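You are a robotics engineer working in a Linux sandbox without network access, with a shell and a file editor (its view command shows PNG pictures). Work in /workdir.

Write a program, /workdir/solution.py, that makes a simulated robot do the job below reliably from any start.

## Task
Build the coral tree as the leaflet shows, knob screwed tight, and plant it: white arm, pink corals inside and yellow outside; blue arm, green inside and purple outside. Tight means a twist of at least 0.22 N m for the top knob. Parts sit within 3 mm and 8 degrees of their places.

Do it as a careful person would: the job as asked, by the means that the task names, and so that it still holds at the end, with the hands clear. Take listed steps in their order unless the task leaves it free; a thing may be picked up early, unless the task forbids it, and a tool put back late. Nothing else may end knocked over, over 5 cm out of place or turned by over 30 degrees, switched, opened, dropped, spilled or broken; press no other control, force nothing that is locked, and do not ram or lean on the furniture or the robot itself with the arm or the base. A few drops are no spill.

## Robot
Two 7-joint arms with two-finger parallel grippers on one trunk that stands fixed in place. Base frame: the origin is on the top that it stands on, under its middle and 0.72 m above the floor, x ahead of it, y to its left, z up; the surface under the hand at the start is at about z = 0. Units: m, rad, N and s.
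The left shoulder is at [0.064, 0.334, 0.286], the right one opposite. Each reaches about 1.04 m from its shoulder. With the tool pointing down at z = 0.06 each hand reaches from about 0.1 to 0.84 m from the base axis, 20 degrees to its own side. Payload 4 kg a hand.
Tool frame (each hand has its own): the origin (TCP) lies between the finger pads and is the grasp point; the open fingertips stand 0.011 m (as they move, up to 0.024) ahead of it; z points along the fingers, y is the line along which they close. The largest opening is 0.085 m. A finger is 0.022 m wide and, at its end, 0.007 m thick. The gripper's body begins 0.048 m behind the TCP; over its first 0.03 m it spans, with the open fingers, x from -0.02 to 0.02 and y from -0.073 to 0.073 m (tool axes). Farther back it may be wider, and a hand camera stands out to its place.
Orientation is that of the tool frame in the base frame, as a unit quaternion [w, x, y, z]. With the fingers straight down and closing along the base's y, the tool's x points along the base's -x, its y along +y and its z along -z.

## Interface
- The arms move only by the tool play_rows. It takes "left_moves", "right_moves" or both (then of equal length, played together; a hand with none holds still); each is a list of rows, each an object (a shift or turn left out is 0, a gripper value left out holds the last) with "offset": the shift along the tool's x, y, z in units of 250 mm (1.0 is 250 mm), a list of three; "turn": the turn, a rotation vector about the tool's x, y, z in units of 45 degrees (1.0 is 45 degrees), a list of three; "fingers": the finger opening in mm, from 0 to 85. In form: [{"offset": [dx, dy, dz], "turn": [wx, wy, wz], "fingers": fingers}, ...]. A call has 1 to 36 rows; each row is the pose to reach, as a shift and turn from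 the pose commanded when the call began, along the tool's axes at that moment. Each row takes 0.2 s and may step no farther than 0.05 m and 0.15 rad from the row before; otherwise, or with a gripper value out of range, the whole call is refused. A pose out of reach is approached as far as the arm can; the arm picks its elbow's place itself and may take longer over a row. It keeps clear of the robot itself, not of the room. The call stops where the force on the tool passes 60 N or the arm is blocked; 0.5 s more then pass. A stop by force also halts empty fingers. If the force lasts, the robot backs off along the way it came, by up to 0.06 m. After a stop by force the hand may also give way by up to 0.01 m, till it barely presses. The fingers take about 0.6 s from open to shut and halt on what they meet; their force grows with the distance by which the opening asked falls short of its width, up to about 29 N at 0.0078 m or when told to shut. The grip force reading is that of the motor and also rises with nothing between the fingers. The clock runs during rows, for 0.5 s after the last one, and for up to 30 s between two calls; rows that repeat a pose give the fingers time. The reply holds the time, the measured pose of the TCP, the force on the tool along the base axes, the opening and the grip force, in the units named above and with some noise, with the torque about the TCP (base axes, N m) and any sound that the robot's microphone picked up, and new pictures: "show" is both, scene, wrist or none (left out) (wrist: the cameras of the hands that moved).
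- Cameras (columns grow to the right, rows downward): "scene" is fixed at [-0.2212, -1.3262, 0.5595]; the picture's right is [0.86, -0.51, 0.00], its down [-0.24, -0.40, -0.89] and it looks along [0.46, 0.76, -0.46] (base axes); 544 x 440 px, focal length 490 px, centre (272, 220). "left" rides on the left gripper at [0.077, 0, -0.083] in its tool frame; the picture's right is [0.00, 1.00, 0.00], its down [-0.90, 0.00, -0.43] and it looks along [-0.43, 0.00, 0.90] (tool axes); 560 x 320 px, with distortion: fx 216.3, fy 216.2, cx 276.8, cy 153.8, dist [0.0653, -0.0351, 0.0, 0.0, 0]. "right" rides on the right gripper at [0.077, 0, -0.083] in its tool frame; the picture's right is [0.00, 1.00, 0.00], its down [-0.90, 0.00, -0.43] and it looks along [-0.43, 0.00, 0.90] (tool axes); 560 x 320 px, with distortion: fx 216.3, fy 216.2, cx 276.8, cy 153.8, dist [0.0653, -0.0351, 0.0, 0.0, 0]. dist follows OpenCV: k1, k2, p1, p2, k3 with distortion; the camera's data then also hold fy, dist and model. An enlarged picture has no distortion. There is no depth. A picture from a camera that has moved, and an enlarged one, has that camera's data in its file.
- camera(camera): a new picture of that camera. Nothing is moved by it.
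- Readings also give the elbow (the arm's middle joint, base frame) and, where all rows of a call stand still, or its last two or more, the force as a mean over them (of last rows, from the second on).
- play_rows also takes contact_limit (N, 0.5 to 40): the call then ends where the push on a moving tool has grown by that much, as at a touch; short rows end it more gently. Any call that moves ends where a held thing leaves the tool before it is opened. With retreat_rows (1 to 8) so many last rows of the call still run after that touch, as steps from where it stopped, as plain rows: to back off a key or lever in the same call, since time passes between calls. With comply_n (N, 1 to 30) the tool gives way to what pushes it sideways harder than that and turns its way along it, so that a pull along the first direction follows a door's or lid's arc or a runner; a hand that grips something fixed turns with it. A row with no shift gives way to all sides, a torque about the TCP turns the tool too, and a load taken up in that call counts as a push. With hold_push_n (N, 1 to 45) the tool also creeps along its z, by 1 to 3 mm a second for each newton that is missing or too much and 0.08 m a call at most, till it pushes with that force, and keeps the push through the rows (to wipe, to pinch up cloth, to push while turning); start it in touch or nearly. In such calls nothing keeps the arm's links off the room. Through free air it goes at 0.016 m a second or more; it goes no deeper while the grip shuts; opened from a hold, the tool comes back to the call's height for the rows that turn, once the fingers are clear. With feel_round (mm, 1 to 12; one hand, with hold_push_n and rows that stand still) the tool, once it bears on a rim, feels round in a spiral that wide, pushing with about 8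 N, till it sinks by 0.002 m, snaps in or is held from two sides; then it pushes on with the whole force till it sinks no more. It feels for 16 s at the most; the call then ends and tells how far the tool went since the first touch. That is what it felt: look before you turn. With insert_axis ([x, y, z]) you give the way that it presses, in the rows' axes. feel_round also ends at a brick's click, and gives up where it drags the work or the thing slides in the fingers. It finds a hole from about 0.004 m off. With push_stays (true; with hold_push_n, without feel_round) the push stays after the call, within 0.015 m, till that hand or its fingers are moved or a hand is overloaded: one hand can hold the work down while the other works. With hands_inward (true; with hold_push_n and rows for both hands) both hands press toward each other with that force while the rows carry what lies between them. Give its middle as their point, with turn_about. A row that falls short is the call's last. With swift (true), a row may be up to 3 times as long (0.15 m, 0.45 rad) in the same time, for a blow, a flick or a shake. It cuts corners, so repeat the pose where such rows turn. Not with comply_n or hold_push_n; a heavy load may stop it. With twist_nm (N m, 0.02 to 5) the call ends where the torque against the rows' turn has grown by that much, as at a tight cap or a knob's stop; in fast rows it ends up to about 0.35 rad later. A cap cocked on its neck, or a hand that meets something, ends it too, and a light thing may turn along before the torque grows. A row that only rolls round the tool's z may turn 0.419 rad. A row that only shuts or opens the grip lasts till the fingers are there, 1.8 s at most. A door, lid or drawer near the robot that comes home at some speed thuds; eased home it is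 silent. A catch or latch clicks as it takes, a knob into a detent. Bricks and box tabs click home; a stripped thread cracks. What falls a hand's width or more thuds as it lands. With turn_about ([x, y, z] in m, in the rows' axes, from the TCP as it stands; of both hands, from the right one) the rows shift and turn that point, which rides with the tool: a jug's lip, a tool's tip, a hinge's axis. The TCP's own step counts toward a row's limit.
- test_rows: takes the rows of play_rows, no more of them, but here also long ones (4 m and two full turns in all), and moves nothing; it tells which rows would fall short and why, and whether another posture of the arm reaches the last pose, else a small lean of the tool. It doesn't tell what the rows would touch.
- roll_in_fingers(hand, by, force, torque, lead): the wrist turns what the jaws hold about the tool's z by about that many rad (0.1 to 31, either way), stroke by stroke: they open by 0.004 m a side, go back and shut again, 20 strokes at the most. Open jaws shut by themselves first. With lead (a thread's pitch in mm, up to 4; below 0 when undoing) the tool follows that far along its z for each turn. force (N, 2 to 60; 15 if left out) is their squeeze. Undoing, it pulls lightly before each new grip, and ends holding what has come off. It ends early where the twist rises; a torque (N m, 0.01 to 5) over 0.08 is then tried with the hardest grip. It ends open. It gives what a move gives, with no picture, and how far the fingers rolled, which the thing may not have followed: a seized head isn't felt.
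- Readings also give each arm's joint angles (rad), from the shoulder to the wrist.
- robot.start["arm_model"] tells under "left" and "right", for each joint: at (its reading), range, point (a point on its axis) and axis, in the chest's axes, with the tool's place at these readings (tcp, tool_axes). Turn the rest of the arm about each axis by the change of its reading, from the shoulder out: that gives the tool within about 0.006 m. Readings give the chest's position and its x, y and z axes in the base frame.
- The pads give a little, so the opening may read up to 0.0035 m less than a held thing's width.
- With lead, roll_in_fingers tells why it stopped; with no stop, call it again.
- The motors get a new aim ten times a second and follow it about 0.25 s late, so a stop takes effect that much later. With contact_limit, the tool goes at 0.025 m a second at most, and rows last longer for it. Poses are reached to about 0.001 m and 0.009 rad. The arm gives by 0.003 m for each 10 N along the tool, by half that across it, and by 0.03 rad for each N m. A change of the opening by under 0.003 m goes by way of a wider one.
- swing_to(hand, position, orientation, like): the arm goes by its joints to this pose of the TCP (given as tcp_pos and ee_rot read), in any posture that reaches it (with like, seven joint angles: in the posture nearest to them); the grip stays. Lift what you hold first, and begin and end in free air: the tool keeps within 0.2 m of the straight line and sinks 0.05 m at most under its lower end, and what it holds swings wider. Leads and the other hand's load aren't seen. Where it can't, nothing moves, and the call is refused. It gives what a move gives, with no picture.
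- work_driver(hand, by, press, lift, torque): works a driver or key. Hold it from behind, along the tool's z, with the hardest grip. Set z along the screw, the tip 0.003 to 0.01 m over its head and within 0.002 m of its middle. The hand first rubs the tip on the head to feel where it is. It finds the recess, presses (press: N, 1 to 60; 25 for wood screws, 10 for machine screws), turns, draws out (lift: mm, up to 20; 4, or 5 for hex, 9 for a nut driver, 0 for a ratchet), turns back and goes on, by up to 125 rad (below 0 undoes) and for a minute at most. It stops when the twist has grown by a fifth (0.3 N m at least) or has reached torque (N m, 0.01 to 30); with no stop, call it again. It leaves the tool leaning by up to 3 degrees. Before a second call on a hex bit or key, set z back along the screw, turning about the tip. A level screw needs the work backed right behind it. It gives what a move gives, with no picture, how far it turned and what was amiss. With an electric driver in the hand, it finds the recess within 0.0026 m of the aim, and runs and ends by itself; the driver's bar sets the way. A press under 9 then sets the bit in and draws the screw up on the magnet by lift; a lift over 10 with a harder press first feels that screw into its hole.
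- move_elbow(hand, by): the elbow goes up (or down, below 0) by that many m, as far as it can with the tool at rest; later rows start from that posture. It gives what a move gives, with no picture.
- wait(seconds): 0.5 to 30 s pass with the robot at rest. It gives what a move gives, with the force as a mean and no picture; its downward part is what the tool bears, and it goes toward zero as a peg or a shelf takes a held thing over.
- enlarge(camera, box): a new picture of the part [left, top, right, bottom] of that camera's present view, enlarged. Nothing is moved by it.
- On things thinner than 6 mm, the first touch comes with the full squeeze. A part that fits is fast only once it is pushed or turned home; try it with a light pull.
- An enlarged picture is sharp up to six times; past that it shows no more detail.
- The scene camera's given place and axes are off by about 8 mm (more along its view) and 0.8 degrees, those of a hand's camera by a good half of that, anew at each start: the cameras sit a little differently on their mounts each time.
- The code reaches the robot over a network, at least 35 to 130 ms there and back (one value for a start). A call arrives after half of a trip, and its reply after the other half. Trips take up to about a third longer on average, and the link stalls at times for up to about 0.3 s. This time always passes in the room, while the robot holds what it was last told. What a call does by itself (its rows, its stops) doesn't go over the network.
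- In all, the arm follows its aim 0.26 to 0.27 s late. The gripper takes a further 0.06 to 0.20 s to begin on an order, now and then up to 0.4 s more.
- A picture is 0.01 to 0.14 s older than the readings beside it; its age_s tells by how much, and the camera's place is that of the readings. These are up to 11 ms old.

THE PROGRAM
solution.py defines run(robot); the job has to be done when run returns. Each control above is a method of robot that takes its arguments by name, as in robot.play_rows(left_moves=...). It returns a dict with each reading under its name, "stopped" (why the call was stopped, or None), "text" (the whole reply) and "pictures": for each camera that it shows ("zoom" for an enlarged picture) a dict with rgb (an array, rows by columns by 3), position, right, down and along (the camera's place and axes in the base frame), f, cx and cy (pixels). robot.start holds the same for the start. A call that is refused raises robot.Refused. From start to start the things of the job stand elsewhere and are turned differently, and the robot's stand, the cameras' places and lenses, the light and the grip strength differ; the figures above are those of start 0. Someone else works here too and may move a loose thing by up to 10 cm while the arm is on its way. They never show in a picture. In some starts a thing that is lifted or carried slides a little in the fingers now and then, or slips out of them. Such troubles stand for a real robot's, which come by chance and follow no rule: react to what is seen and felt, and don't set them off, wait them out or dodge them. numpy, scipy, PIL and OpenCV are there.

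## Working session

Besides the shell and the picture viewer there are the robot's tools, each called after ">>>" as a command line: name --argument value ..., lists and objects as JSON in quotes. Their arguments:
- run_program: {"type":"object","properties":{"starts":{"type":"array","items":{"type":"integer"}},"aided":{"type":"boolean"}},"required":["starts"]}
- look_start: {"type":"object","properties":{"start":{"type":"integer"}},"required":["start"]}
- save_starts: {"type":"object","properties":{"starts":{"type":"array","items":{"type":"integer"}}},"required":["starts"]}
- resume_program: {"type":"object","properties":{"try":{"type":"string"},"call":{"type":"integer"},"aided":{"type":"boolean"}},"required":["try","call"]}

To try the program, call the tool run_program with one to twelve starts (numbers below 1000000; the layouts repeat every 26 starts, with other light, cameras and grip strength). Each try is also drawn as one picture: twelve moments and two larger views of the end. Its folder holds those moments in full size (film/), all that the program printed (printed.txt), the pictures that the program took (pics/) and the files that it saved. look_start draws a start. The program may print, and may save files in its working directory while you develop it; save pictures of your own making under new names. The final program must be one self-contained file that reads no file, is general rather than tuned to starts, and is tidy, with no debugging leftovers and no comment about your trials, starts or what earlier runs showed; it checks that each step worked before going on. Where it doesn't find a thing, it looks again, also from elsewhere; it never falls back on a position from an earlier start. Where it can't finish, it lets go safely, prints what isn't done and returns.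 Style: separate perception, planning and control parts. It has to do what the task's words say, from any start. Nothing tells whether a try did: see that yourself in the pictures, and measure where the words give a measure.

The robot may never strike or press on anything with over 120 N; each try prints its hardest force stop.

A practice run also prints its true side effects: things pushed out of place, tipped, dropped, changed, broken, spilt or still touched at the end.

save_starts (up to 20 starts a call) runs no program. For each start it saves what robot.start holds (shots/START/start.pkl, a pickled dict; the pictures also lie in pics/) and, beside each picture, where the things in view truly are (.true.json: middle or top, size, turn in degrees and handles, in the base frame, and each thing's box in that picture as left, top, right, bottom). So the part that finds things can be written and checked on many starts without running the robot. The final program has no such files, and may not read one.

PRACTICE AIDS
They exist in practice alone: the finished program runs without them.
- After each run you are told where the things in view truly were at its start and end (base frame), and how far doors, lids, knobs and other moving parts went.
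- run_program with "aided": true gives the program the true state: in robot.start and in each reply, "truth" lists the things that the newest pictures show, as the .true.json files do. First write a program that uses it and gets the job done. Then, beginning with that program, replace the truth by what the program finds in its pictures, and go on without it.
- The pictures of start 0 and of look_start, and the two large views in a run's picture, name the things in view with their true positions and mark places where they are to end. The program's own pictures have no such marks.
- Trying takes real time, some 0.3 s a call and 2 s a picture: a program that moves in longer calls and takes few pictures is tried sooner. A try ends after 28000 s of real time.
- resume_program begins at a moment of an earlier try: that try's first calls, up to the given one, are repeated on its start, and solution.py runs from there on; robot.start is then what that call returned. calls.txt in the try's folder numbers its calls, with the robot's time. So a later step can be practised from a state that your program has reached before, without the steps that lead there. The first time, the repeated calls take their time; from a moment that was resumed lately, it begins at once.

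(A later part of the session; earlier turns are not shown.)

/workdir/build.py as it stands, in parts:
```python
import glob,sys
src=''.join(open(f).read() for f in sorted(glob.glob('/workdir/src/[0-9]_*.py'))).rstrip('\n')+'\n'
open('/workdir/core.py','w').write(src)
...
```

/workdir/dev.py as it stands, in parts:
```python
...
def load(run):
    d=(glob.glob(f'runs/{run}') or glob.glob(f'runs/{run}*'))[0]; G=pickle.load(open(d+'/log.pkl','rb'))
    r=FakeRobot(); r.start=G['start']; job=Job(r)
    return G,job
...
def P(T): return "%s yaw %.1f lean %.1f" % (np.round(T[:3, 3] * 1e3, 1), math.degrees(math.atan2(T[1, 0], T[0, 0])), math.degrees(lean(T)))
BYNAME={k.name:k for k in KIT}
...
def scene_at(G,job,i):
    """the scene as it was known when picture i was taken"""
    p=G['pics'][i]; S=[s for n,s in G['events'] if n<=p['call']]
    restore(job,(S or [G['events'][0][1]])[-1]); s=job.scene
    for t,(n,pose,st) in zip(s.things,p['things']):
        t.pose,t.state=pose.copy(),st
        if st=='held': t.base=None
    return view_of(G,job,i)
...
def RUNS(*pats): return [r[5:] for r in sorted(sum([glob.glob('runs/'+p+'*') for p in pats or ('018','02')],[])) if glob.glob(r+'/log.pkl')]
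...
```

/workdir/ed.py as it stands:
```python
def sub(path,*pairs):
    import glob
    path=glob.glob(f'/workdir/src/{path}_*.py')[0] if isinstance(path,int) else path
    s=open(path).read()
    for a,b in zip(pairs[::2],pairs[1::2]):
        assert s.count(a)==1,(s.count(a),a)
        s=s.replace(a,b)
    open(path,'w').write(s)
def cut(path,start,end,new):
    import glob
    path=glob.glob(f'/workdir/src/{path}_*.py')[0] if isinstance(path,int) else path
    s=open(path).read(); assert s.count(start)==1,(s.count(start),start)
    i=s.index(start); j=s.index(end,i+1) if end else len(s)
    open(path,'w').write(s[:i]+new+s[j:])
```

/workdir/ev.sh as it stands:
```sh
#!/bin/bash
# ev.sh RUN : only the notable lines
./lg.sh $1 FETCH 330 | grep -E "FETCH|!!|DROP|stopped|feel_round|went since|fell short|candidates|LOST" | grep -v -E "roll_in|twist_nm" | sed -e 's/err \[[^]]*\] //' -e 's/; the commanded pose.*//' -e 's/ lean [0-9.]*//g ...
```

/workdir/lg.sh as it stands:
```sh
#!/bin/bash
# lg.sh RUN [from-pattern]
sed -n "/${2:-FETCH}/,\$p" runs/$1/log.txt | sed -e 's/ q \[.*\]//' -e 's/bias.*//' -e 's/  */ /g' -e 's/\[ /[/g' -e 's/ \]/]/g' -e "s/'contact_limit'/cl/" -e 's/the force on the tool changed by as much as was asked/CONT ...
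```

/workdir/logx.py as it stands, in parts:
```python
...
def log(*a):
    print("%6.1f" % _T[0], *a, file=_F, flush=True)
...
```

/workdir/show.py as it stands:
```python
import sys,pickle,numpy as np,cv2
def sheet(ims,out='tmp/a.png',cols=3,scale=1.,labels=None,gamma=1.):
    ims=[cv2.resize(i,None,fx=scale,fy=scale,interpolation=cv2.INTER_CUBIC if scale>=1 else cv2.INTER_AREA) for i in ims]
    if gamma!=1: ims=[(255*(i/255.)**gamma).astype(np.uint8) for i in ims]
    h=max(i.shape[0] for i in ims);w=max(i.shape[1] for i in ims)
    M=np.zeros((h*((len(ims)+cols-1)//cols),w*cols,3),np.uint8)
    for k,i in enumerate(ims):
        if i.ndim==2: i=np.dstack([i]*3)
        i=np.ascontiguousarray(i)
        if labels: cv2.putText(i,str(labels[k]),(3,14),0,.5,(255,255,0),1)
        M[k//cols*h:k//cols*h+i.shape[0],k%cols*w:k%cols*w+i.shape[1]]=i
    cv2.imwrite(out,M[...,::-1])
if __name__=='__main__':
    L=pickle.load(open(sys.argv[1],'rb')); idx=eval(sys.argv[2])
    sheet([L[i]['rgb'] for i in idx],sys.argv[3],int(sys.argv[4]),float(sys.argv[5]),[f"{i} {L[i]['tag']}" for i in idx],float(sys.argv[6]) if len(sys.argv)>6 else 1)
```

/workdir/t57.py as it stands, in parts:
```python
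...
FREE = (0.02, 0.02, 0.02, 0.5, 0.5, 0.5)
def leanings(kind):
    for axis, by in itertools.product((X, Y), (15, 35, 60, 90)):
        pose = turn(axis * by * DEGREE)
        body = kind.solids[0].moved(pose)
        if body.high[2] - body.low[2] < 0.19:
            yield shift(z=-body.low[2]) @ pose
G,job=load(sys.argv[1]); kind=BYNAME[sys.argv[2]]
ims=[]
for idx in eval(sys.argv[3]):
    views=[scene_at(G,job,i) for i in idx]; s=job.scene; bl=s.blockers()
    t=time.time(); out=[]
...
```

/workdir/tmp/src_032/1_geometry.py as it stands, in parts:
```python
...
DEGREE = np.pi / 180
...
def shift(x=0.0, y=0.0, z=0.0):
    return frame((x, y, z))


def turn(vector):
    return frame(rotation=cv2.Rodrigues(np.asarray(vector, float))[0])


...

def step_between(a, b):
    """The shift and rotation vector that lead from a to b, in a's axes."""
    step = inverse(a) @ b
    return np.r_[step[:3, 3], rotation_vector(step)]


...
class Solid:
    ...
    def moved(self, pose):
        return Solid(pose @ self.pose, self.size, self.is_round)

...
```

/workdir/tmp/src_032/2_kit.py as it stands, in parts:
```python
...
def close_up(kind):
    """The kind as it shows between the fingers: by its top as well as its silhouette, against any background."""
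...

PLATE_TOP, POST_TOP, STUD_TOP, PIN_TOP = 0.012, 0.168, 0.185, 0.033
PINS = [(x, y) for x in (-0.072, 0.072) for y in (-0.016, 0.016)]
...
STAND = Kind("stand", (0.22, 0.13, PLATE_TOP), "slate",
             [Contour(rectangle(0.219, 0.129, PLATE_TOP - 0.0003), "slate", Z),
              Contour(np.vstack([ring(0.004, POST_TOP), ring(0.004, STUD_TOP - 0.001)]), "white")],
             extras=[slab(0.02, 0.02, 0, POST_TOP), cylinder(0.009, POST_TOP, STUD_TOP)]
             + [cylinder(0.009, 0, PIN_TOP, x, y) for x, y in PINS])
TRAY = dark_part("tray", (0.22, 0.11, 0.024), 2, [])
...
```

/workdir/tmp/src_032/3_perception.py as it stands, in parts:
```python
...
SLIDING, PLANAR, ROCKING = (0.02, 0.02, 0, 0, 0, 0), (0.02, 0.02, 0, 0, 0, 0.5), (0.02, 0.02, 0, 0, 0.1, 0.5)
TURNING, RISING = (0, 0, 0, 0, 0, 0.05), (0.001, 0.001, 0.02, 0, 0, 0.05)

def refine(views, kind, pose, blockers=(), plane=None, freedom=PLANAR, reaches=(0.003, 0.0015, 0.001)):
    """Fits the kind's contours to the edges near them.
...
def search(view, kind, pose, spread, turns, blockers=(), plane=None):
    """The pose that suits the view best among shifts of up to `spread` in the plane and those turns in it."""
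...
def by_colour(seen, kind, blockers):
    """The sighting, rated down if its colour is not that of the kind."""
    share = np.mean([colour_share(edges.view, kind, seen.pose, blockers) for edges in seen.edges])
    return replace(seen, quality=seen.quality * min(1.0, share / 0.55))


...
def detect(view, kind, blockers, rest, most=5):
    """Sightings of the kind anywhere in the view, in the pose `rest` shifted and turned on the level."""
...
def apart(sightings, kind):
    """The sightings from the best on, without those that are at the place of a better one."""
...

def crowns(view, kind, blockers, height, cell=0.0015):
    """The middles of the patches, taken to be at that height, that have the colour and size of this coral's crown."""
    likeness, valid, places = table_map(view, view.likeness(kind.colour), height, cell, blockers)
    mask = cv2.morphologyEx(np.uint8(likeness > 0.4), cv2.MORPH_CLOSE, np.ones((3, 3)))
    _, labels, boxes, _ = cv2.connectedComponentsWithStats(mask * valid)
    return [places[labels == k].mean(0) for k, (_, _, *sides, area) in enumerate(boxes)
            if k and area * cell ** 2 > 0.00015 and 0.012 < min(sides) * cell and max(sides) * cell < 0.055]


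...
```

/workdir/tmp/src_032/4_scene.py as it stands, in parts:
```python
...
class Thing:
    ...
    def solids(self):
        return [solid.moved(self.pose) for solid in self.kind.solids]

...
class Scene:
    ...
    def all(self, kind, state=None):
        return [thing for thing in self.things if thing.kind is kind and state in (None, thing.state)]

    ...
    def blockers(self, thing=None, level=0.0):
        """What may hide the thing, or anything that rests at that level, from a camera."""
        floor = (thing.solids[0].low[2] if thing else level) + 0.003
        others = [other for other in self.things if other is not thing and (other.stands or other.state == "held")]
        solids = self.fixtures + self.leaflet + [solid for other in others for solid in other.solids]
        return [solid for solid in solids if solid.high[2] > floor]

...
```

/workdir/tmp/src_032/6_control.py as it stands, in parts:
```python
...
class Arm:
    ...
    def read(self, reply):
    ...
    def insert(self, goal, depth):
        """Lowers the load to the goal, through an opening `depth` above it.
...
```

```bash
cd /workdir && cat > tmp/e.py <<'EOF'
import sys; sys.path.insert(0,'/workdir')
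from ed import *
sub(1,'''def step_between(a, b):''','''def heading(pose):
    return math.atan2(pose[1, 0], pose[0, 0])


def is_level(pose):
    return bool(pose[2, 2] > 0.995)


def step_between(a, b):''')
sub(2,'''PLATE_TOP, POST_TOP''','''def leanings(kind):
    """Some of the poses in which the kind can lean on another thing or stand on its edge."""
    for axis, by in itertools.product((X, Y), (15, 35, 60, 90)):
        pose = turn(axis * by * DEGREE)
        body = kind.solids[0].moved(pose)
        if body.high[2] - body.low[2] < 0.19:
            yield shift(z=-body.low[2]) @ pose


PLATE_TOP, POST_TOP''')
sub(3,'''TURNING, RISING = (0, 0, 0, 0, 0, 0.05), (0.001, 0.001, 0.02, 0, 0, 0.05)''',
'''TURNING, RISING, FREE = (0, 0, 0, 0, 0, 0.05), (0.001, 0.001, 0.02, 0, 0, 0.05), (0.02, 0.02, 0.02, 0.5, 0.5, 0.5)''',
'''def crowns(view''','''def detect_leaning(views, kind, blockers):
    """Sightings of the kind in any pose at all."""
    whole = close_up(kind)
    for view, rest in itertools.product(views, leanings(kind)):
        for rough in detect(view, kind, blockers, rest, most=3):
            seen = refine(views, whole, rough.pose, blockers, None, FREE, (0.008, 0.004, 0.002, 0.001))
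            if kind.solids[0].moved(seen.pose).low[2] > -0.004:
                yield replace(seen, quality=by_colour(seen, whole, blockers).quality * min(1.0, seen.in_sight / 0.7))


def crowns(view''')
EOF
python tmp/e.py && python build.py logx.py && cat > t59.py <<'EOF'
# level vs free fits in all logged hunts for dropped parts
from dev import *
import re
for run in RUNS(*sys.argv[1:]):
    L=open(f'runs/{run}/log.txt').read().split('\n'); G=None; pics=[]; started=False; n=0
    for l in L:
        if 'FETCH' in l: started=True
        m=re.search(r' pic (\d+) (\S+)',l)
        if m: pics.append((int(m[1]),m[2]))
        m=re.search(r'candidates (\w+ \w+) (\S+)s (.*)',l)
        if m:
            idx=[i for i,t in pics if 'eview' not in t][-2:]; tags=[t for i,t in pics]; pics=[]
            kind=BYNAME[m[1]]
            if not started or kind.peg or kind in (STAND,TRAY) or m[2]=='0.0' or n>8: continue
            if 'hunt/insp' not in tags[-1]: idx=idx[-1:]
            if G is None: G,job=load(run)
            n+=1
            views=[scene_at(G,job,i) for i in idx]; t=time.time()
            F=apart(list(detect_leaning(views,kind,job.scene.blockers())),kind)
            print(run,m[1],idx,m[3][:45],'| %.1fs'%(time.time()-t),['%.2f %s'%(f.quality,P(f.pose)) for f in F[:1]],flush=True)
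EOF
(python t59.py 023 027 028_start1 028_start6 028_start8 > tmp/o1.txt 2>&1 &) ; python t59.py 029 030 031 032 > tmp/o2.txt 2>&1; sleep 20; cat tmp/o1.txt tmp/o2.txt | sed 's/  */ /g' | cut -c1-170
```

```text
unused: detect_leaning heading is_level
023_start15 ballast weight [24] [(0.95, '[ 194.1 -238.1 0. ] yaw 163.4'), | 3.5s ['0.80 [ 197.9 -241.4 17.8] yaw 161.1 lean 13.6']
023_start15 ballast weight [25, 26] [(0.6, '[ 192.2 -237.8 0. ] yaw 163.9')] | 11.9s ['0.59 [ 191.9 -239. 1.4] yaw 163.8 lean 7.3']
023_start15 ballast weight [29] [(0.95, '[ 195.6 -238.5 0. ] yaw 161.9'), | 3.4s ['0.81 [ 197. -239.9 9.8] yaw 161.9 lean 5.8']
023_start15 ballast weight [30, 31] [(0.56, '[ 195.9 -238.3 0. ] yaw 161.9')] | 11.9s ['0.64 [ 194. -238.9 3.2] yaw 161.6 lean 9.0']
023_start16 long collar [42] [] | 3.5s ['1.00 [ 133.1 -636.5 15.2] yaw -42.0 lean 81.2']
023_start16 long collar [43] [(0.37, '[-110.4 -284.1 0. ] yaw 0.8'), (0 | 3.5s ['0.84 [ 103.2 -663.8 31.8] yaw 14.8 lean 81.3']
023_start16 long collar [44, 45] [] | 2.4s ['0.22 [ 20.3 -311.1 13.8] yaw -73.8 lean 70.5']
023_start16 long collar [46, 47] [] | 1.3s ['0.09 [ 12.3 -317.7 20.4] yaw 0.4 lean 90.7']
023_start16 long collar [48] [(0.39, '[-110.2 -450.7 0. ] yaw -0.3'), ( | 3.5s ['0.56 [ 123.8 -642.9 14.7] yaw -37.7 lean 65.8']
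023_start16 long collar [49, 50] [] | 2.1s ['0.10 [ 13.8 -365.5 10.7] yaw 85.4 lean 63.0']
023_start16 long collar [51] [] | 2.4s ['0.39 [ 84.6 -638.6 15.2] yaw 74.8 lean 92.8']
023_start16 long collar [52] [] | 2.6s ['0.32 [ 452.7 -580.5 11.5] yaw -95.4 lean 81.2']
023_start16 long collar [53] [] | 3.3s ['0.50 [336.2 -59.4 16.8] yaw 91.0 lean 88.5']
023_start21 blue arm [35] [(0.97, '[ 272.1 -403. 0. ] yaw 11.8'), ( | 1.5s ['0.98 [ 272.3 -403.6 -0.6] yaw -168.3 lean 3.3']
023_start21 blue arm [36, 37] [(0.99, '[ 272.2 -402.8 0. ] yaw 11.8'), ( | 3.2s ['0.98 [ 272.1 -403.3 0.1] yaw -168.2 lean 1.7']
023_start21 short collar [45] [(0.91, '[ 178.9 -261.8 0. ] yaw 31.6'), ( | 2.7s ['0.93 [ 186.4 -255.4 14.6] yaw 131.4 lean 87.8']
023_start21 short collar [46, 47] [(0.85, '[ 179.4 -261.8 0. ] yaw 31.6'), ( | 8.1s ['0.61 [ 189. -273.5 14.4] yaw -148.0 lean 90.4']
027_start108 ballast weight [22] [(0.88, '[138.4 59.2 0. ] yaw 162.7'), (0. | 4.0s ['0.78 [138.9 59.6 -1.5] yaw -17.8 lean 0.9']
027_start108 ballast weight [23, 24] [(0.64, '[138.8 59.1 0. ] yaw 162.7')] | 12.5s ['0.59 [137.5 57.6 2.1] yaw 162.9 lean 7.5']
027_start111 white arm [34] [(0.93, '[ 241.8 -882.4 0. ] yaw 172.4')] | 1.7s ['0.55 [ 250. -900.4 20.7] yaw 172.3 lean 86.8']
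027_start111 white arm [35, 36] [(0.85, '[ 240.8 -883.3 0. ] yaw 172.5'), | 3.1s ['0.17 [ 351.8 -1030.9 45. ] yaw -3.9 lean 17.2']
027_start111 blue arm [45] [(0.93, '[ 368.8 -807.3 0. ] yaw 0.8'), (0 | 1.4s ['0.95 [ 368.8 -807.9 -2.1] yaw -179.2 lean 3.4']
027_start111 blue arm [46, 47] [(0.81, '[ 369.2 -808.4 0. ] yaw 0.6'), (0 | 3.1s ['0.15 [ 339.7 -802.9 78.4] yaw -176.6 lean 36.3']
027_start112 top knob [34] [(0.98, '[247.5 170.7 0. ] yaw -4.4')] | 1.6s ['0.99 [247. 169.9 -2.9] yaw 73.1 lean 2.1']
027_start112 top knob [35, 36] [(0.94, '[247.8 170.9 0. ] yaw -11.3')] | 1.9s ['0.94 [247.9 169.3 0.3] yaw 19.3 lean 3.7']
027_start120 number tag [51] [(0.99, '[ 430.5 -562.9 0. ] yaw -9.9')] | 2.3s ['0.60 [ 446.5 -566.1 23.8] yaw -29.9 lean 99.0']
027_start120 number tag [52, 53] [(0.95, '[ 430.4 -562.9 0. ] yaw -9.9')] | 5.9s ['0.92 [ 430.5 -563. 0.5] yaw 170.0 lean 0.7']
027_start148 ballast weight [15] [(0.88, '[ 486.4 -265.8 0. ] yaw 125.4'), | 3.3s ['0.76 [ 490.2 -265.8 32. ] yaw -53.1 lean 10.6']
027_start148 ballast weight [16, 17] [(0.7, '[ 487.5 -265.6 0. ] yaw 125.4')] | 12.0s ['0.69 [ 487.1 -266.3 0.4] yaw 125.1 lean 2.4']
028_start1 blue arm [29] [(0.96, '[ 229.9 -799.8 0. ] yaw 1.6'), (0 | 1.5s ['0.97 [ 229.9 -800.6 0.1] yaw -178.4 lean 4.4']
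028_start1 blue arm [30, 31] [(0.97, '[ 230. -799.8 0. ] yaw 1.6'), (0 | 2.9s ['0.98 [ 230.1 -799.8 0.2] yaw -178.4 lean 0.2']
028_start10 long collar [23] [(0.84, '[ 222.9 -285.8 15. ] yaw 112.6 '), | 2.8s ['1.00 [ 223.1 -285.7 19.8] yaw -42.1 lean 91.3']
028_start10 long collar [24, 25] [(0.58, '[ 222.6 -285.6 15. ] yaw 112.7 '), | 6.7s ['0.81 [ 222.3 -285.6 17.3] yaw -157.4 lean 88.6']
028_start17 long collar [23] [(0.84, '[ 78.5 -732.2 15. ] yaw 25.9 '), | 3.3s ['0.99 [ 78.7 -731.7 17.2] yaw 85.4 lean 89.2']
028_start17 long collar [24, 25] [(0.83, '[ 78.8 -732.5 15. ] yaw 25.9 ')] | 6.9s ['0.97 [ 78.8 -732.6 14.9] yaw 115.9 lean 89.9']
028_start6 short collar [38] [(0.53, '[ 300.9 -244.5 15. ] yaw -16.4 '), | 2.5s ['0.76 [ 303.7 -243. 16.2] yaw -112.2 lean 91.7']
028_start6 short collar [39, 40] [(0.62, '[ 326.9 -251.9 15. ] yaw 162.4 '), | 7.2s ['0.75 [ 323.7 -250.5 13.6] yaw 156.8 lean 72.9']
028_start6 short collar [44] [(0.79, '[ 417. -431.9 15. ] yaw 82.0 '), | 2.9s ['0.96 [ 417.2 -431.8 24.3] yaw -3.4 lean 90.0']
028_start6 short collar [45, 46] [(0.75, '[ 416.8 -431.4 15. ] yaw 81.9 ')] | 7.7s ['0.90 [ 417.3 -432.1 18.6] yaw -48.4 lean 92.3']
028_start8 long collar [21] [(0.9, '[ 136.9 -130.4 0. ] yaw 16.8')] | 3.1s ['0.93 [ 139.6 -141.9 -0. ] yaw -163.0 lean 13.7']
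028_start8 long collar [22, 23] [(0.96, '[ 136.9 -130.6 0. ] yaw 16.8'), ( | 6.9s ['0.97 [ 137.1 -131.2 -0.8] yaw 106.8 lean 0.7']
028_start8 top knob [32] [(0.83, '[292.9 178.9 18. ] yaw -127.5 ')] | 1.6s ['0.98 [293.2 178.9 17.5] yaw -7.2 lean 90.8']
028_start8 top knob [33, 34] [(0.75, '[293. 178.5 18. ] yaw -128.2 ')] | 2.1s ['0.64 [277.3 158.5 11.2] yaw 142.1 lean 56.2']
028_start8 top knob [53] [(0.83, '[293.3 179. 18. ] yaw -127.8 ')] | 1.7s ['0.98 [293.3 179. 16.4] yaw -37.8 lean 90.2']
028_start8 top knob [54, 55] [(0.74, '[292.8 178.7 18. ] yaw -128.2 ')] | 2.1s ['0.63 [277. 158.6 11.3] yaw 50.9 lean 56.8']
028_start8 top knob [56] [(0.81, '[293. 179.3 18. ] yaw -128.4 ')] | 1.9s ['0.97 [293.2 179.8 17.9] yaw 12.1 lean 92.3']
028_start8 top knob [57, 58] [(0.49, '[295.5 155. 18. ] yaw 141.0 ')] | 2.1s ['0.78 [292.5 178.3 20.4] yaw -38.6 lean 99.3']
028_start8 top knob [59] [(0.82, '[293.4 178.6 18. ] yaw -128.6 ')] | 1.7s ['0.97 [293.1 178.4 14.3] yaw -131.0 lean 88.5']
029_start216 short collar [31] [(0.86, '[ 169.1 -137.8 0. ] yaw 50.5'), ( | 3.0s ['0.70 [ 177.1 -128.4 16. ] yaw 93.4 lean 96.1']
029_start216 short collar [32, 33] [(0.9, '[ 168.8 -137.9 0. ] yaw 50.1'), (0 | 7.4s ['0.67 [ 177.4 -145.2 11.3] yaw 142.8 lean 75.3']
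029_start217 ballast weight [13] [(0.9, '[ 358.2 -228.2 0. ] yaw 40.8'), (0 | 4.0s ['0.76 [302. -88.4 25.5] yaw 92.9 lean 60.5']
029_start217 ballast weight [14, 15] [(0.6, '[ 358.3 -227.9 0. ] yaw 40.1'), (0 | 13.6s ['0.60 [ 358.5 -229.8 2.2] yaw -139.7 lean 8.8']
029_start218 long collar [26] [(0.96, '[ 206.2 -259.8 0. ] yaw 15.6'), ( | 3.2s ['0.87 [ 213.9 -259.7 2.2] yaw -164.2 lean 9.0']
029_start218 long collar [27, 28] [(0.59, '[ 205.8 -258.7 0. ] yaw 15.9'), ( | 9.0s ['0.64 [ 206.3 -262.5 1.2] yaw -164.0 lean 4.7']
029_start218 number tag [51] [(0.97, '[ 426.3 -309.3 0. ] yaw 32.3')] | 2.5s ['0.98 [ 425.9 -309. 3.5] yaw 32.0 lean 4.3']
029_start218 number tag [52, 53] [(0.86, '[ 426.1 -309.1 0. ] yaw 32.1')] | 6.5s ['0.86 [ 426.3 -308.5 0.5] yaw 31.9 lean 5.8']
029_start220 ballast weight [11] [(0.94, '[ 427. -311.7 0. ] yaw 174.7'), | 4.1s ['0.82 [ 428.7 -312.2 7.4] yaw 174.9 lean 8.6']
029_start220 ballast weight [12, 13] [(0.71, '[ 427.2 -310.8 0. ] yaw -5.4'), ( | 13.9s ['0.72 [ 426.7 -313.4 3.6] yaw 174.7 lean 9.8']
029_start220 ballast weight [16] [(0.94, '[ 199.3 -321.7 0. ] yaw 0.3'), (0 | 3.8s ['0.79 [ 200.3 -319.9 8.3] yaw -0.2 lean 6.3']
029_start220 ballast weight [17, 18] [(0.69, '[ 200.2 -321.3 0. ] yaw 0.5')] | 12.4s ['0.66 [ 199.8 -322. 1.2] yaw -179.1 lean 1.6']
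029_start221 top knob [45] [(0.98, '[ 348.3 -321.6 0. ] yaw 19.2')] | 1.8s ['0.99 [ 349.3 -322.1 -2. ] yaw 142.1 lean 3.2']
029_start221 top knob [46, 47] [(0.94, '[ 348. -321.4 0. ] yaw -5.9')] | 2.1s ['0.94 [ 349.5 -320.4 1.3] yaw -65.5 lean 4.3']
029_start228 ballast weight [14] [(0.93, '[328.5 37.3 0. ] yaw 129.2')] | 4.1s ['0.71 [329.5 39.3 35.7] yaw -53.0 lean 8.1']
029_start228 ballast weight [15, 16] [(0.63, '[329.2 37.7 0. ] yaw 129.9'), (0. | 12.3s ['0.51 [329.3 35.6 3.8] yaw 130.3 lean 9.6']
029_start229 white arm [33] [(0.88, '[ 117.5 -466.9 0. ] yaw 4.0')] | 1.7s ['0.85 [ 117.2 -464.6 0.2] yaw 4.0 lean 11.3']
029_start229 white arm [34, 35] [(0.98, '[ 117.8 -467.1 0. ] yaw 4.0')] | 3.0s ['0.96 [ 117.8 -466.4 0.4] yaw 4.0 lean 3.9']
029_start231 ballast weight [19] [(0.81, '[ 119.9 -267.6 0. ] yaw -179.6')] | 4.1s ['0.77 [ 117.2 -273.2 20.4] yaw 2.3 lean 28.5']
029_start231 ballast weight [20, 21] [(0.65, '[ 119.6 -266.9 0. ] yaw -179.4')] | 10.9s ['0.64 [ 119.2 -267.4 -1.3] yaw -179.4 lean 1.3']
029_start231 ballast weight [22] [(0.68, '[ 119.1 -265.6 0. ] yaw -179.1')] | 3.5s ['0.76 [ 118.6 -269.7 18. ] yaw 179.4 lean 19.0']
029_start231 ballast weight [23, 24] [(0.65, '[ 119.5 -267.4 0. ] yaw 0.7')] | 10.7s ['0.59 [ 119.5 -267.8 -0.9] yaw -179.2 lean 3.2']
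029_start231 ballast weight [25] [(0.68, '[ 119.5 -266.2 0. ] yaw -0.9')] | 4.1s ['0.75 [ 115.5 -270.8 14.8] yaw -179.9 lean 25.4']
029_start231 ballast weight [26, 27] [(0.6, '[ 119.8 -266.5 0. ] yaw 1.6')] | 10.6s ['0.49 [ 119.3 -241.8 30.4] yaw -70.5 lean 98.2']
029_start231 ballast weight [28] [(0.72, '[ 118.9 -268. 0. ] yaw 175.3'), | 3.5s ['0.76 [ 119. -270. 17.9] yaw 179.2 lean 20.4']
029_start231 ballast weight [29, 30] [(0.61, '[ 119.7 -267.2 0. ] yaw 1.2')] | 10.9s ['0.58 [ 119.1 -267.4 -2.3] yaw -179.1 lean 2.6']
029_start231 ballast weight [31] [(0.72, '[ 119.3 -266.7 0. ] yaw 179.4'), | 3.9s ['0.72 [ 115.6 -270.3 15.6] yaw 0.2 lean 23.6']
030_start231 long collar [28] [(0.97, '[ 104.1 -626.2 0. ] yaw 77.1'), ( | 2.9s ['0.88 [ 94.2 -625.5 2.4] yaw -12.8 lean 11.7']
030_start231 long collar [29, 30] [(0.96, '[ 103.7 -625.9 0. ] yaw 77.0')] | 5.6s ['0.88 [ 102.4 -628.3 0.3] yaw 167.0 lean 3.1']
031_start232 ballast weight [22] [(0.95, '[ 225.2 -264.5 0. ] yaw 13.7'), ( | 3.6s ['0.78 [363.4 -90. 29.4] yaw 87.7 lean 57.6']
031_start232 ballast weight [23, 24] [(0.65, '[ 224.6 -265.1 0. ] yaw 13.6')] | 11.1s ['0.63 [ 224.4 -265.2 0.3] yaw -166.3 lean 2.4']
032_start259 blue arm [40] [(0.95, '[ 207.8 -742.8 0. ] yaw -0.1'), ( | 1.3s ['0.96 [ 207.9 -742.2 0.9] yaw -0.1 lean 3.7']
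032_start259 blue arm [41, 42] [(0.96, '[ 207.6 -742.5 0. ] yaw -0.0'), ( | 2.7s ['0.96 [ 207.7 -742.6 0.1] yaw 180.0 lean 0.8']
032_start260 ballast weight [20] [(0.89, '[ 381.9 -338.8 0. ] yaw 68.7'), ( | 3.7s ['0.75 [ 383.3 -337.6 4.4] yaw -111.3 lean 1.9']
032_start260 ballast weight [21, 22] [(0.65, '[ 382.7 -338.2 0. ] yaw 68.7')] | 10.8s ['0.68 [ 382.4 -339.8 4. ] yaw 68.8 lean 6.9']
032_start260 blue arm [39] [] | 1.2s ['0.77 [ 306.1 -766.9 13.9] yaw 30.6 lean 61.6']
032_start260 blue arm [40] [(0.42, '[ 308.1 -770. 0. ] yaw 28.8')] | 1.2s ['0.88 [ 305.9 -766.8 15.6] yaw 30.7 lean 62.3']
032_start260 blue arm [41, 42] [(0.35, '[ 310.2 -774.2 0. ] yaw 30.6')] | 2.6s ['0.90 [ 306. -766.8 15.5] yaw 30.6 lean 62.5']
032_start260 blue arm [43] [] | 1.2s ['0.49 [ 305.4 -760.2 20. ] yaw 31.3 lean 80.4']
032_start260 blue arm [44] [] | 1.2s ['0.69 [ 306.9 -767.1 22.1] yaw -148.6 lean 88.1']
032_start260 blue arm [45] [] | 1.2s ['0.87 [ 306.6 -766.7 14.3] yaw 30.6 lean 62.2']
032_start260 blue arm [46] [] | 1.1s ['0.55 [ 300.6 -768.5 27.2] yaw -151.2 lean 95.2']
032_start267 top knob [52] [(0.9, '[ 212.7 -714.2 0. ] yaw -21.0')] | 1.7s ['0.99 [ 214.6 -714.6 -1.4] yaw -13.5 lean 6.5']
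032_start267 top knob [53, 54] [(0.89, '[ 212.1 -714.2 0. ] yaw 9.9')] | 1.9s ['0.89 [ 210.9 -712.9 -0.1] yaw -16.4 lean 4.2']
032_start273 short collar [40] [(0.43, '[ 333. -448.6 43. ] yaw 179.9 '), | 2.6s ['0.62 [ 516.1 -994. 9.3] yaw 5.0 lean 43.1']
032_start273 short collar [41, 42] [(0.16, '[ 330.6 -430. 43. ] yaw 178.6 ')] | 4.4s ['0.58 [ 482.7 -521.1 21.6] yaw -22.5 lean 106.1']
032_start273 short collar [43, 44] [(0.26, '[ 162.7 -146.8 39. ] yaw 107.4 '), | 6.2s ['0.36 [237. -93.1 16.4] yaw 176.4 lean 57.8']
032_start273 short collar [45] [(0.37, '[200.9 -81.3 0. ] yaw 83.1'), (0.3 | 2.4s ['0.34 [207.7 -89.1 8.7] yaw 173.4 lean 35.0']
032_start273 short collar [46, 47] [(0.32, '[231.2 -91.7 39. ] yaw -72.2 '), (0 | 6.1s ['0.42 [287.9 -28.3 21.1] yaw 177.4 lean 73.0']
032_start273 short collar [48] [(0.41, '[ 308.1 -597.9 43. ] yaw -0.8 '), | 2.8s ['0.57 [ 550.7 -1157.6 9.3] yaw -60.0 lean 34.5']
032_start273 short collar [49, 50] [(0.2, '[ 300.8 -597.9 43. ] yaw 0.7 '), (0 | 2.0s ['0.28 [ 456.5 -580.1 13.1] yaw 88.1 lean 60.0']
032_start273 short collar [51, 52] [(0.11, '[ 592.4 -1097.5 15. ] yaw -0.1 ' | 7.4s ['0.48 [ 504.6 -1127.3 18.6] yaw 0.4 lean 67.7']
032_start273 short collar [53] [(0.3, '[358.6 183. 15. ] yaw 74.7 '), (0.2 | 2.6s ['0.76 [361.9 181.4 9. ] yaw 74.4 lean 33.0']
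032_start276 long collar [40] [(0.92, '[ 138.9 -625. 0. ] yaw 45.0'), ( | 3.1s ['0.84 [ 134.6 -618.1 3.7] yaw -44.9 lean 9.6']
032_start276 long collar [41, 42] [(0.93, '[ 139.2 -624.9 0. ] yaw 45.0'), ( | 5.3s ['0.94 [ 137.6 -627.2 -0.4] yaw 135.0 lean 3.3']
032_start278 ballast weight [22] [(0.96, '[ 85. -790. 0.] yaw 153.7'), (0. | 3.6s ['0.91 [ 87.4 -790.6 9.9] yaw -26.2 lean 8.5']
032_start278 ballast weight [23, 24] [(0.69, '[ 85.2 -789.9 0. ] yaw 153.5')] | 12.6s ['0.74 [ 83.9 -790.2 2.7] yaw 153.4 lean 6.1']
032_start278 top knob [53] [(0.97, '[ 410.9 -309.8 0. ] yaw 1.1'), (0 | 1.1s ['0.99 [ 412. -309.5 -2. ] yaw 103.6 lean 3.6']
032_start278 top knob [54, 55] [(0.92, '[ 410.7 -310. 0. ] yaw -15.3')] | 2.0s ['0.93 [ 411.8 -309.5 -0.3] yaw -88.3 lean 2.8']
```

```bash
cd /workdir && ./ev.sh 032_start273 170 | sed -n '/LOST short/,/FETCH number/p' | cut -c1-150 | head -40; grep -n "is_toppled\|rest\[2, 2\]\|atan2" src/*.py
```

```text
 470.3 LOST short collar
 471.5 DROP #231 r [292.7 -529.9 244.7] yaw -90.2 F [0. -0.2 -0.3] M [-0.03 0.01 0.01] op 41.3 None
 471.5 !! swing Mishap('the short collar has slipped out of the fingers')
 471.5 !! deliver Mishap('the short collar has slipped out of the fingers')
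 487.7 candidates short collar 0.0s []
 487.7 candidates short collar 0.0s []
 493.7 candidates short collar 3.8s [(0.43, '[333. -448.6 43.] yaw 179.9 '), (0.31, '[202.4 -158. 39.] yaw 13.1 '), (0.26, '[318.8 -580. 28.] yaw 5.8'
 519.9 candidates short collar 9.7s [(0.16, '[330.6 -430. 43.] yaw 178.6 ')]
 554.8 candidates short collar 12.4s [(0.26, '[162.7 -146.8 39.] yaw 107.4 '), (0.24, '[169.6 -194.3 39.] yaw -72.3 '), (0.19, '[196.9 -109.2 39.] yaw
 583.7 candidates short collar 3.9s [(0.37, '[200.9 -81.3 0.] yaw 83.1'), (0.32, '[209.8 -163.6 39.] yaw -13.0 '), (0.24, '[151. -156. 24.] yaw 16.6')
 614.8 candidates short collar 10.5s [(0.32, '[231.2 -91.7 39.] yaw -72.2 '), (0.28, '[199.1 -101.9 39.] yaw -72.3 '), (0.26, '[162.4 -139.8 39.] yaw 
 633.9 candidates short collar 4.1s [(0.41, '[308.1 -597.9 43.] yaw -0.8 '), (0.39, '[555.1 -1164. 0.] yaw 24.0'), (0.34, '[535. -1154.3 15.] yaw 34.1
 661.5 candidates short collar 9.4s [(0.2, '[300.8 -597.9 43.] yaw 0.7 '), (0.19, '[325.5 -580.4 43.] yaw -178.5 ')]
 683.9 candidates short collar 12.0s [(0.11, '[592.4 -1097.5 15.] yaw -0.1 '), (0.09, '[567. -1097.5 15.] yaw 0.0 ')]
 702.8 candidates short collar 3.7s [(0.3, '[358.6 183. 15.] yaw 74.7 '), (0.25, '[304.2 207.4 15.] yaw -77.6 ')]
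 720.1 candidates short collar 12.7s [(0.31, '[360.1 355.5 15.] yaw -179.5 '), (0.24, '[360. 382.7 15.] yaw -178.5 '), (0.21, '[357.2 237.5 15.] yaw -
 748.9 candidates short collar 4.0s [(0.17, '[195.9 -1027.1 15.] yaw 0.2 ')]
 748.9 candidates short collar 0.0s []
 748.9 candidates short collar 0.0s []
 758.5 candidates short collar 4.4s [(0.52, '[273.9 -663.4 0.] yaw 23.9'), (0.36, '[142. -153.4 39.] yaw 16.3 '), (0.32, '[93.2 -170.3 39.] yaw 25.0 '
 785.8 candidates short collar 9.8s [(0.95, '[281.5 -670. 0.] yaw 75.0'), (0.26, '[270.1 -633.1 27.] yaw 83.6 ')]
 785.8 FETCH short collar right tilt 48 off -12 gap 11 from [281.5 -670. 0.] yaw 75.0 to [289.7 -519.4 136.] yaw 90.0
 834.9 FETCH number tag right tilt 12 off -1 gap 11 from [408.5 -691. 0.] yaw 76.8 to [289.7 -519.6 161.] yaw 89.9
src/1_geometry.py:71:    return math.atan2(pose[1, 0], pose[0, 0])
src/2_kit.py:222:        swing, elbow = math.atan2(y, x), math.acos(bend)
src/2_kit.py:223:        lift = math.atan2(math.hypot(x, y), z) - math.atan2(fore * math.sin(elbow), upper + fore * bend)
src/2_kit.py:227:        return self.signs * (swing, lift, 0, elbow, math.atan2(side * rest[1, 2], side * rest[0, 2]),
src/2_kit.py:228:                             side * math.acos(max(-1, min(1, rest[2, 2]))),
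src/2_kit.py:229:                             math.atan2(side * rest[2, 1], -side * rest[2, 0]))
src/3_perception.py:376:    period = 2 * np.pi / (kind.fits or 24) if rest[2, 2] > 0.99 else 2 * np.pi
src/4_scene.py:46:    def is_toppled(self):
src/4_scene.py:130:        freedom = PLANAR if kind.fits or thing.is_toppled else SLIDING
src/5_planning.py:212:    return on_table(*pose[:2, 3], math.atan2(pose[1, 2], pose[0, 2]), kind.size[0] / 2) @ turn(Y * np.pi / 2)
src/5_planning.py:289:        stays_as_it_lies = seat.base is None and thing.is_toppled == (seat.rest[2, 2] < 0.7)
src/5_planning.py:356:        stops = self.free_places(thing, later)[:14] if thing.is_toppled and self.can_pick(thing) else []
src/5_planning.py:357:        upright = [stop for stop in stops if stop.rest[2, 2] > 0.7]
src/5_planning.py:424:        ways_up = [np.eye(4)] * (not thing.kind.peg) + [as_it_lies] * thing.is_toppled
src/7_job.py:74:                return [view] + self.glance(point, away, radius, math.atan2(view.tool[1, 0], view.tool[0, 0]), slant)
src/7_job.py:258:        if arm.grip.is_rough or thing.is_toppled or not thing.stands:
```

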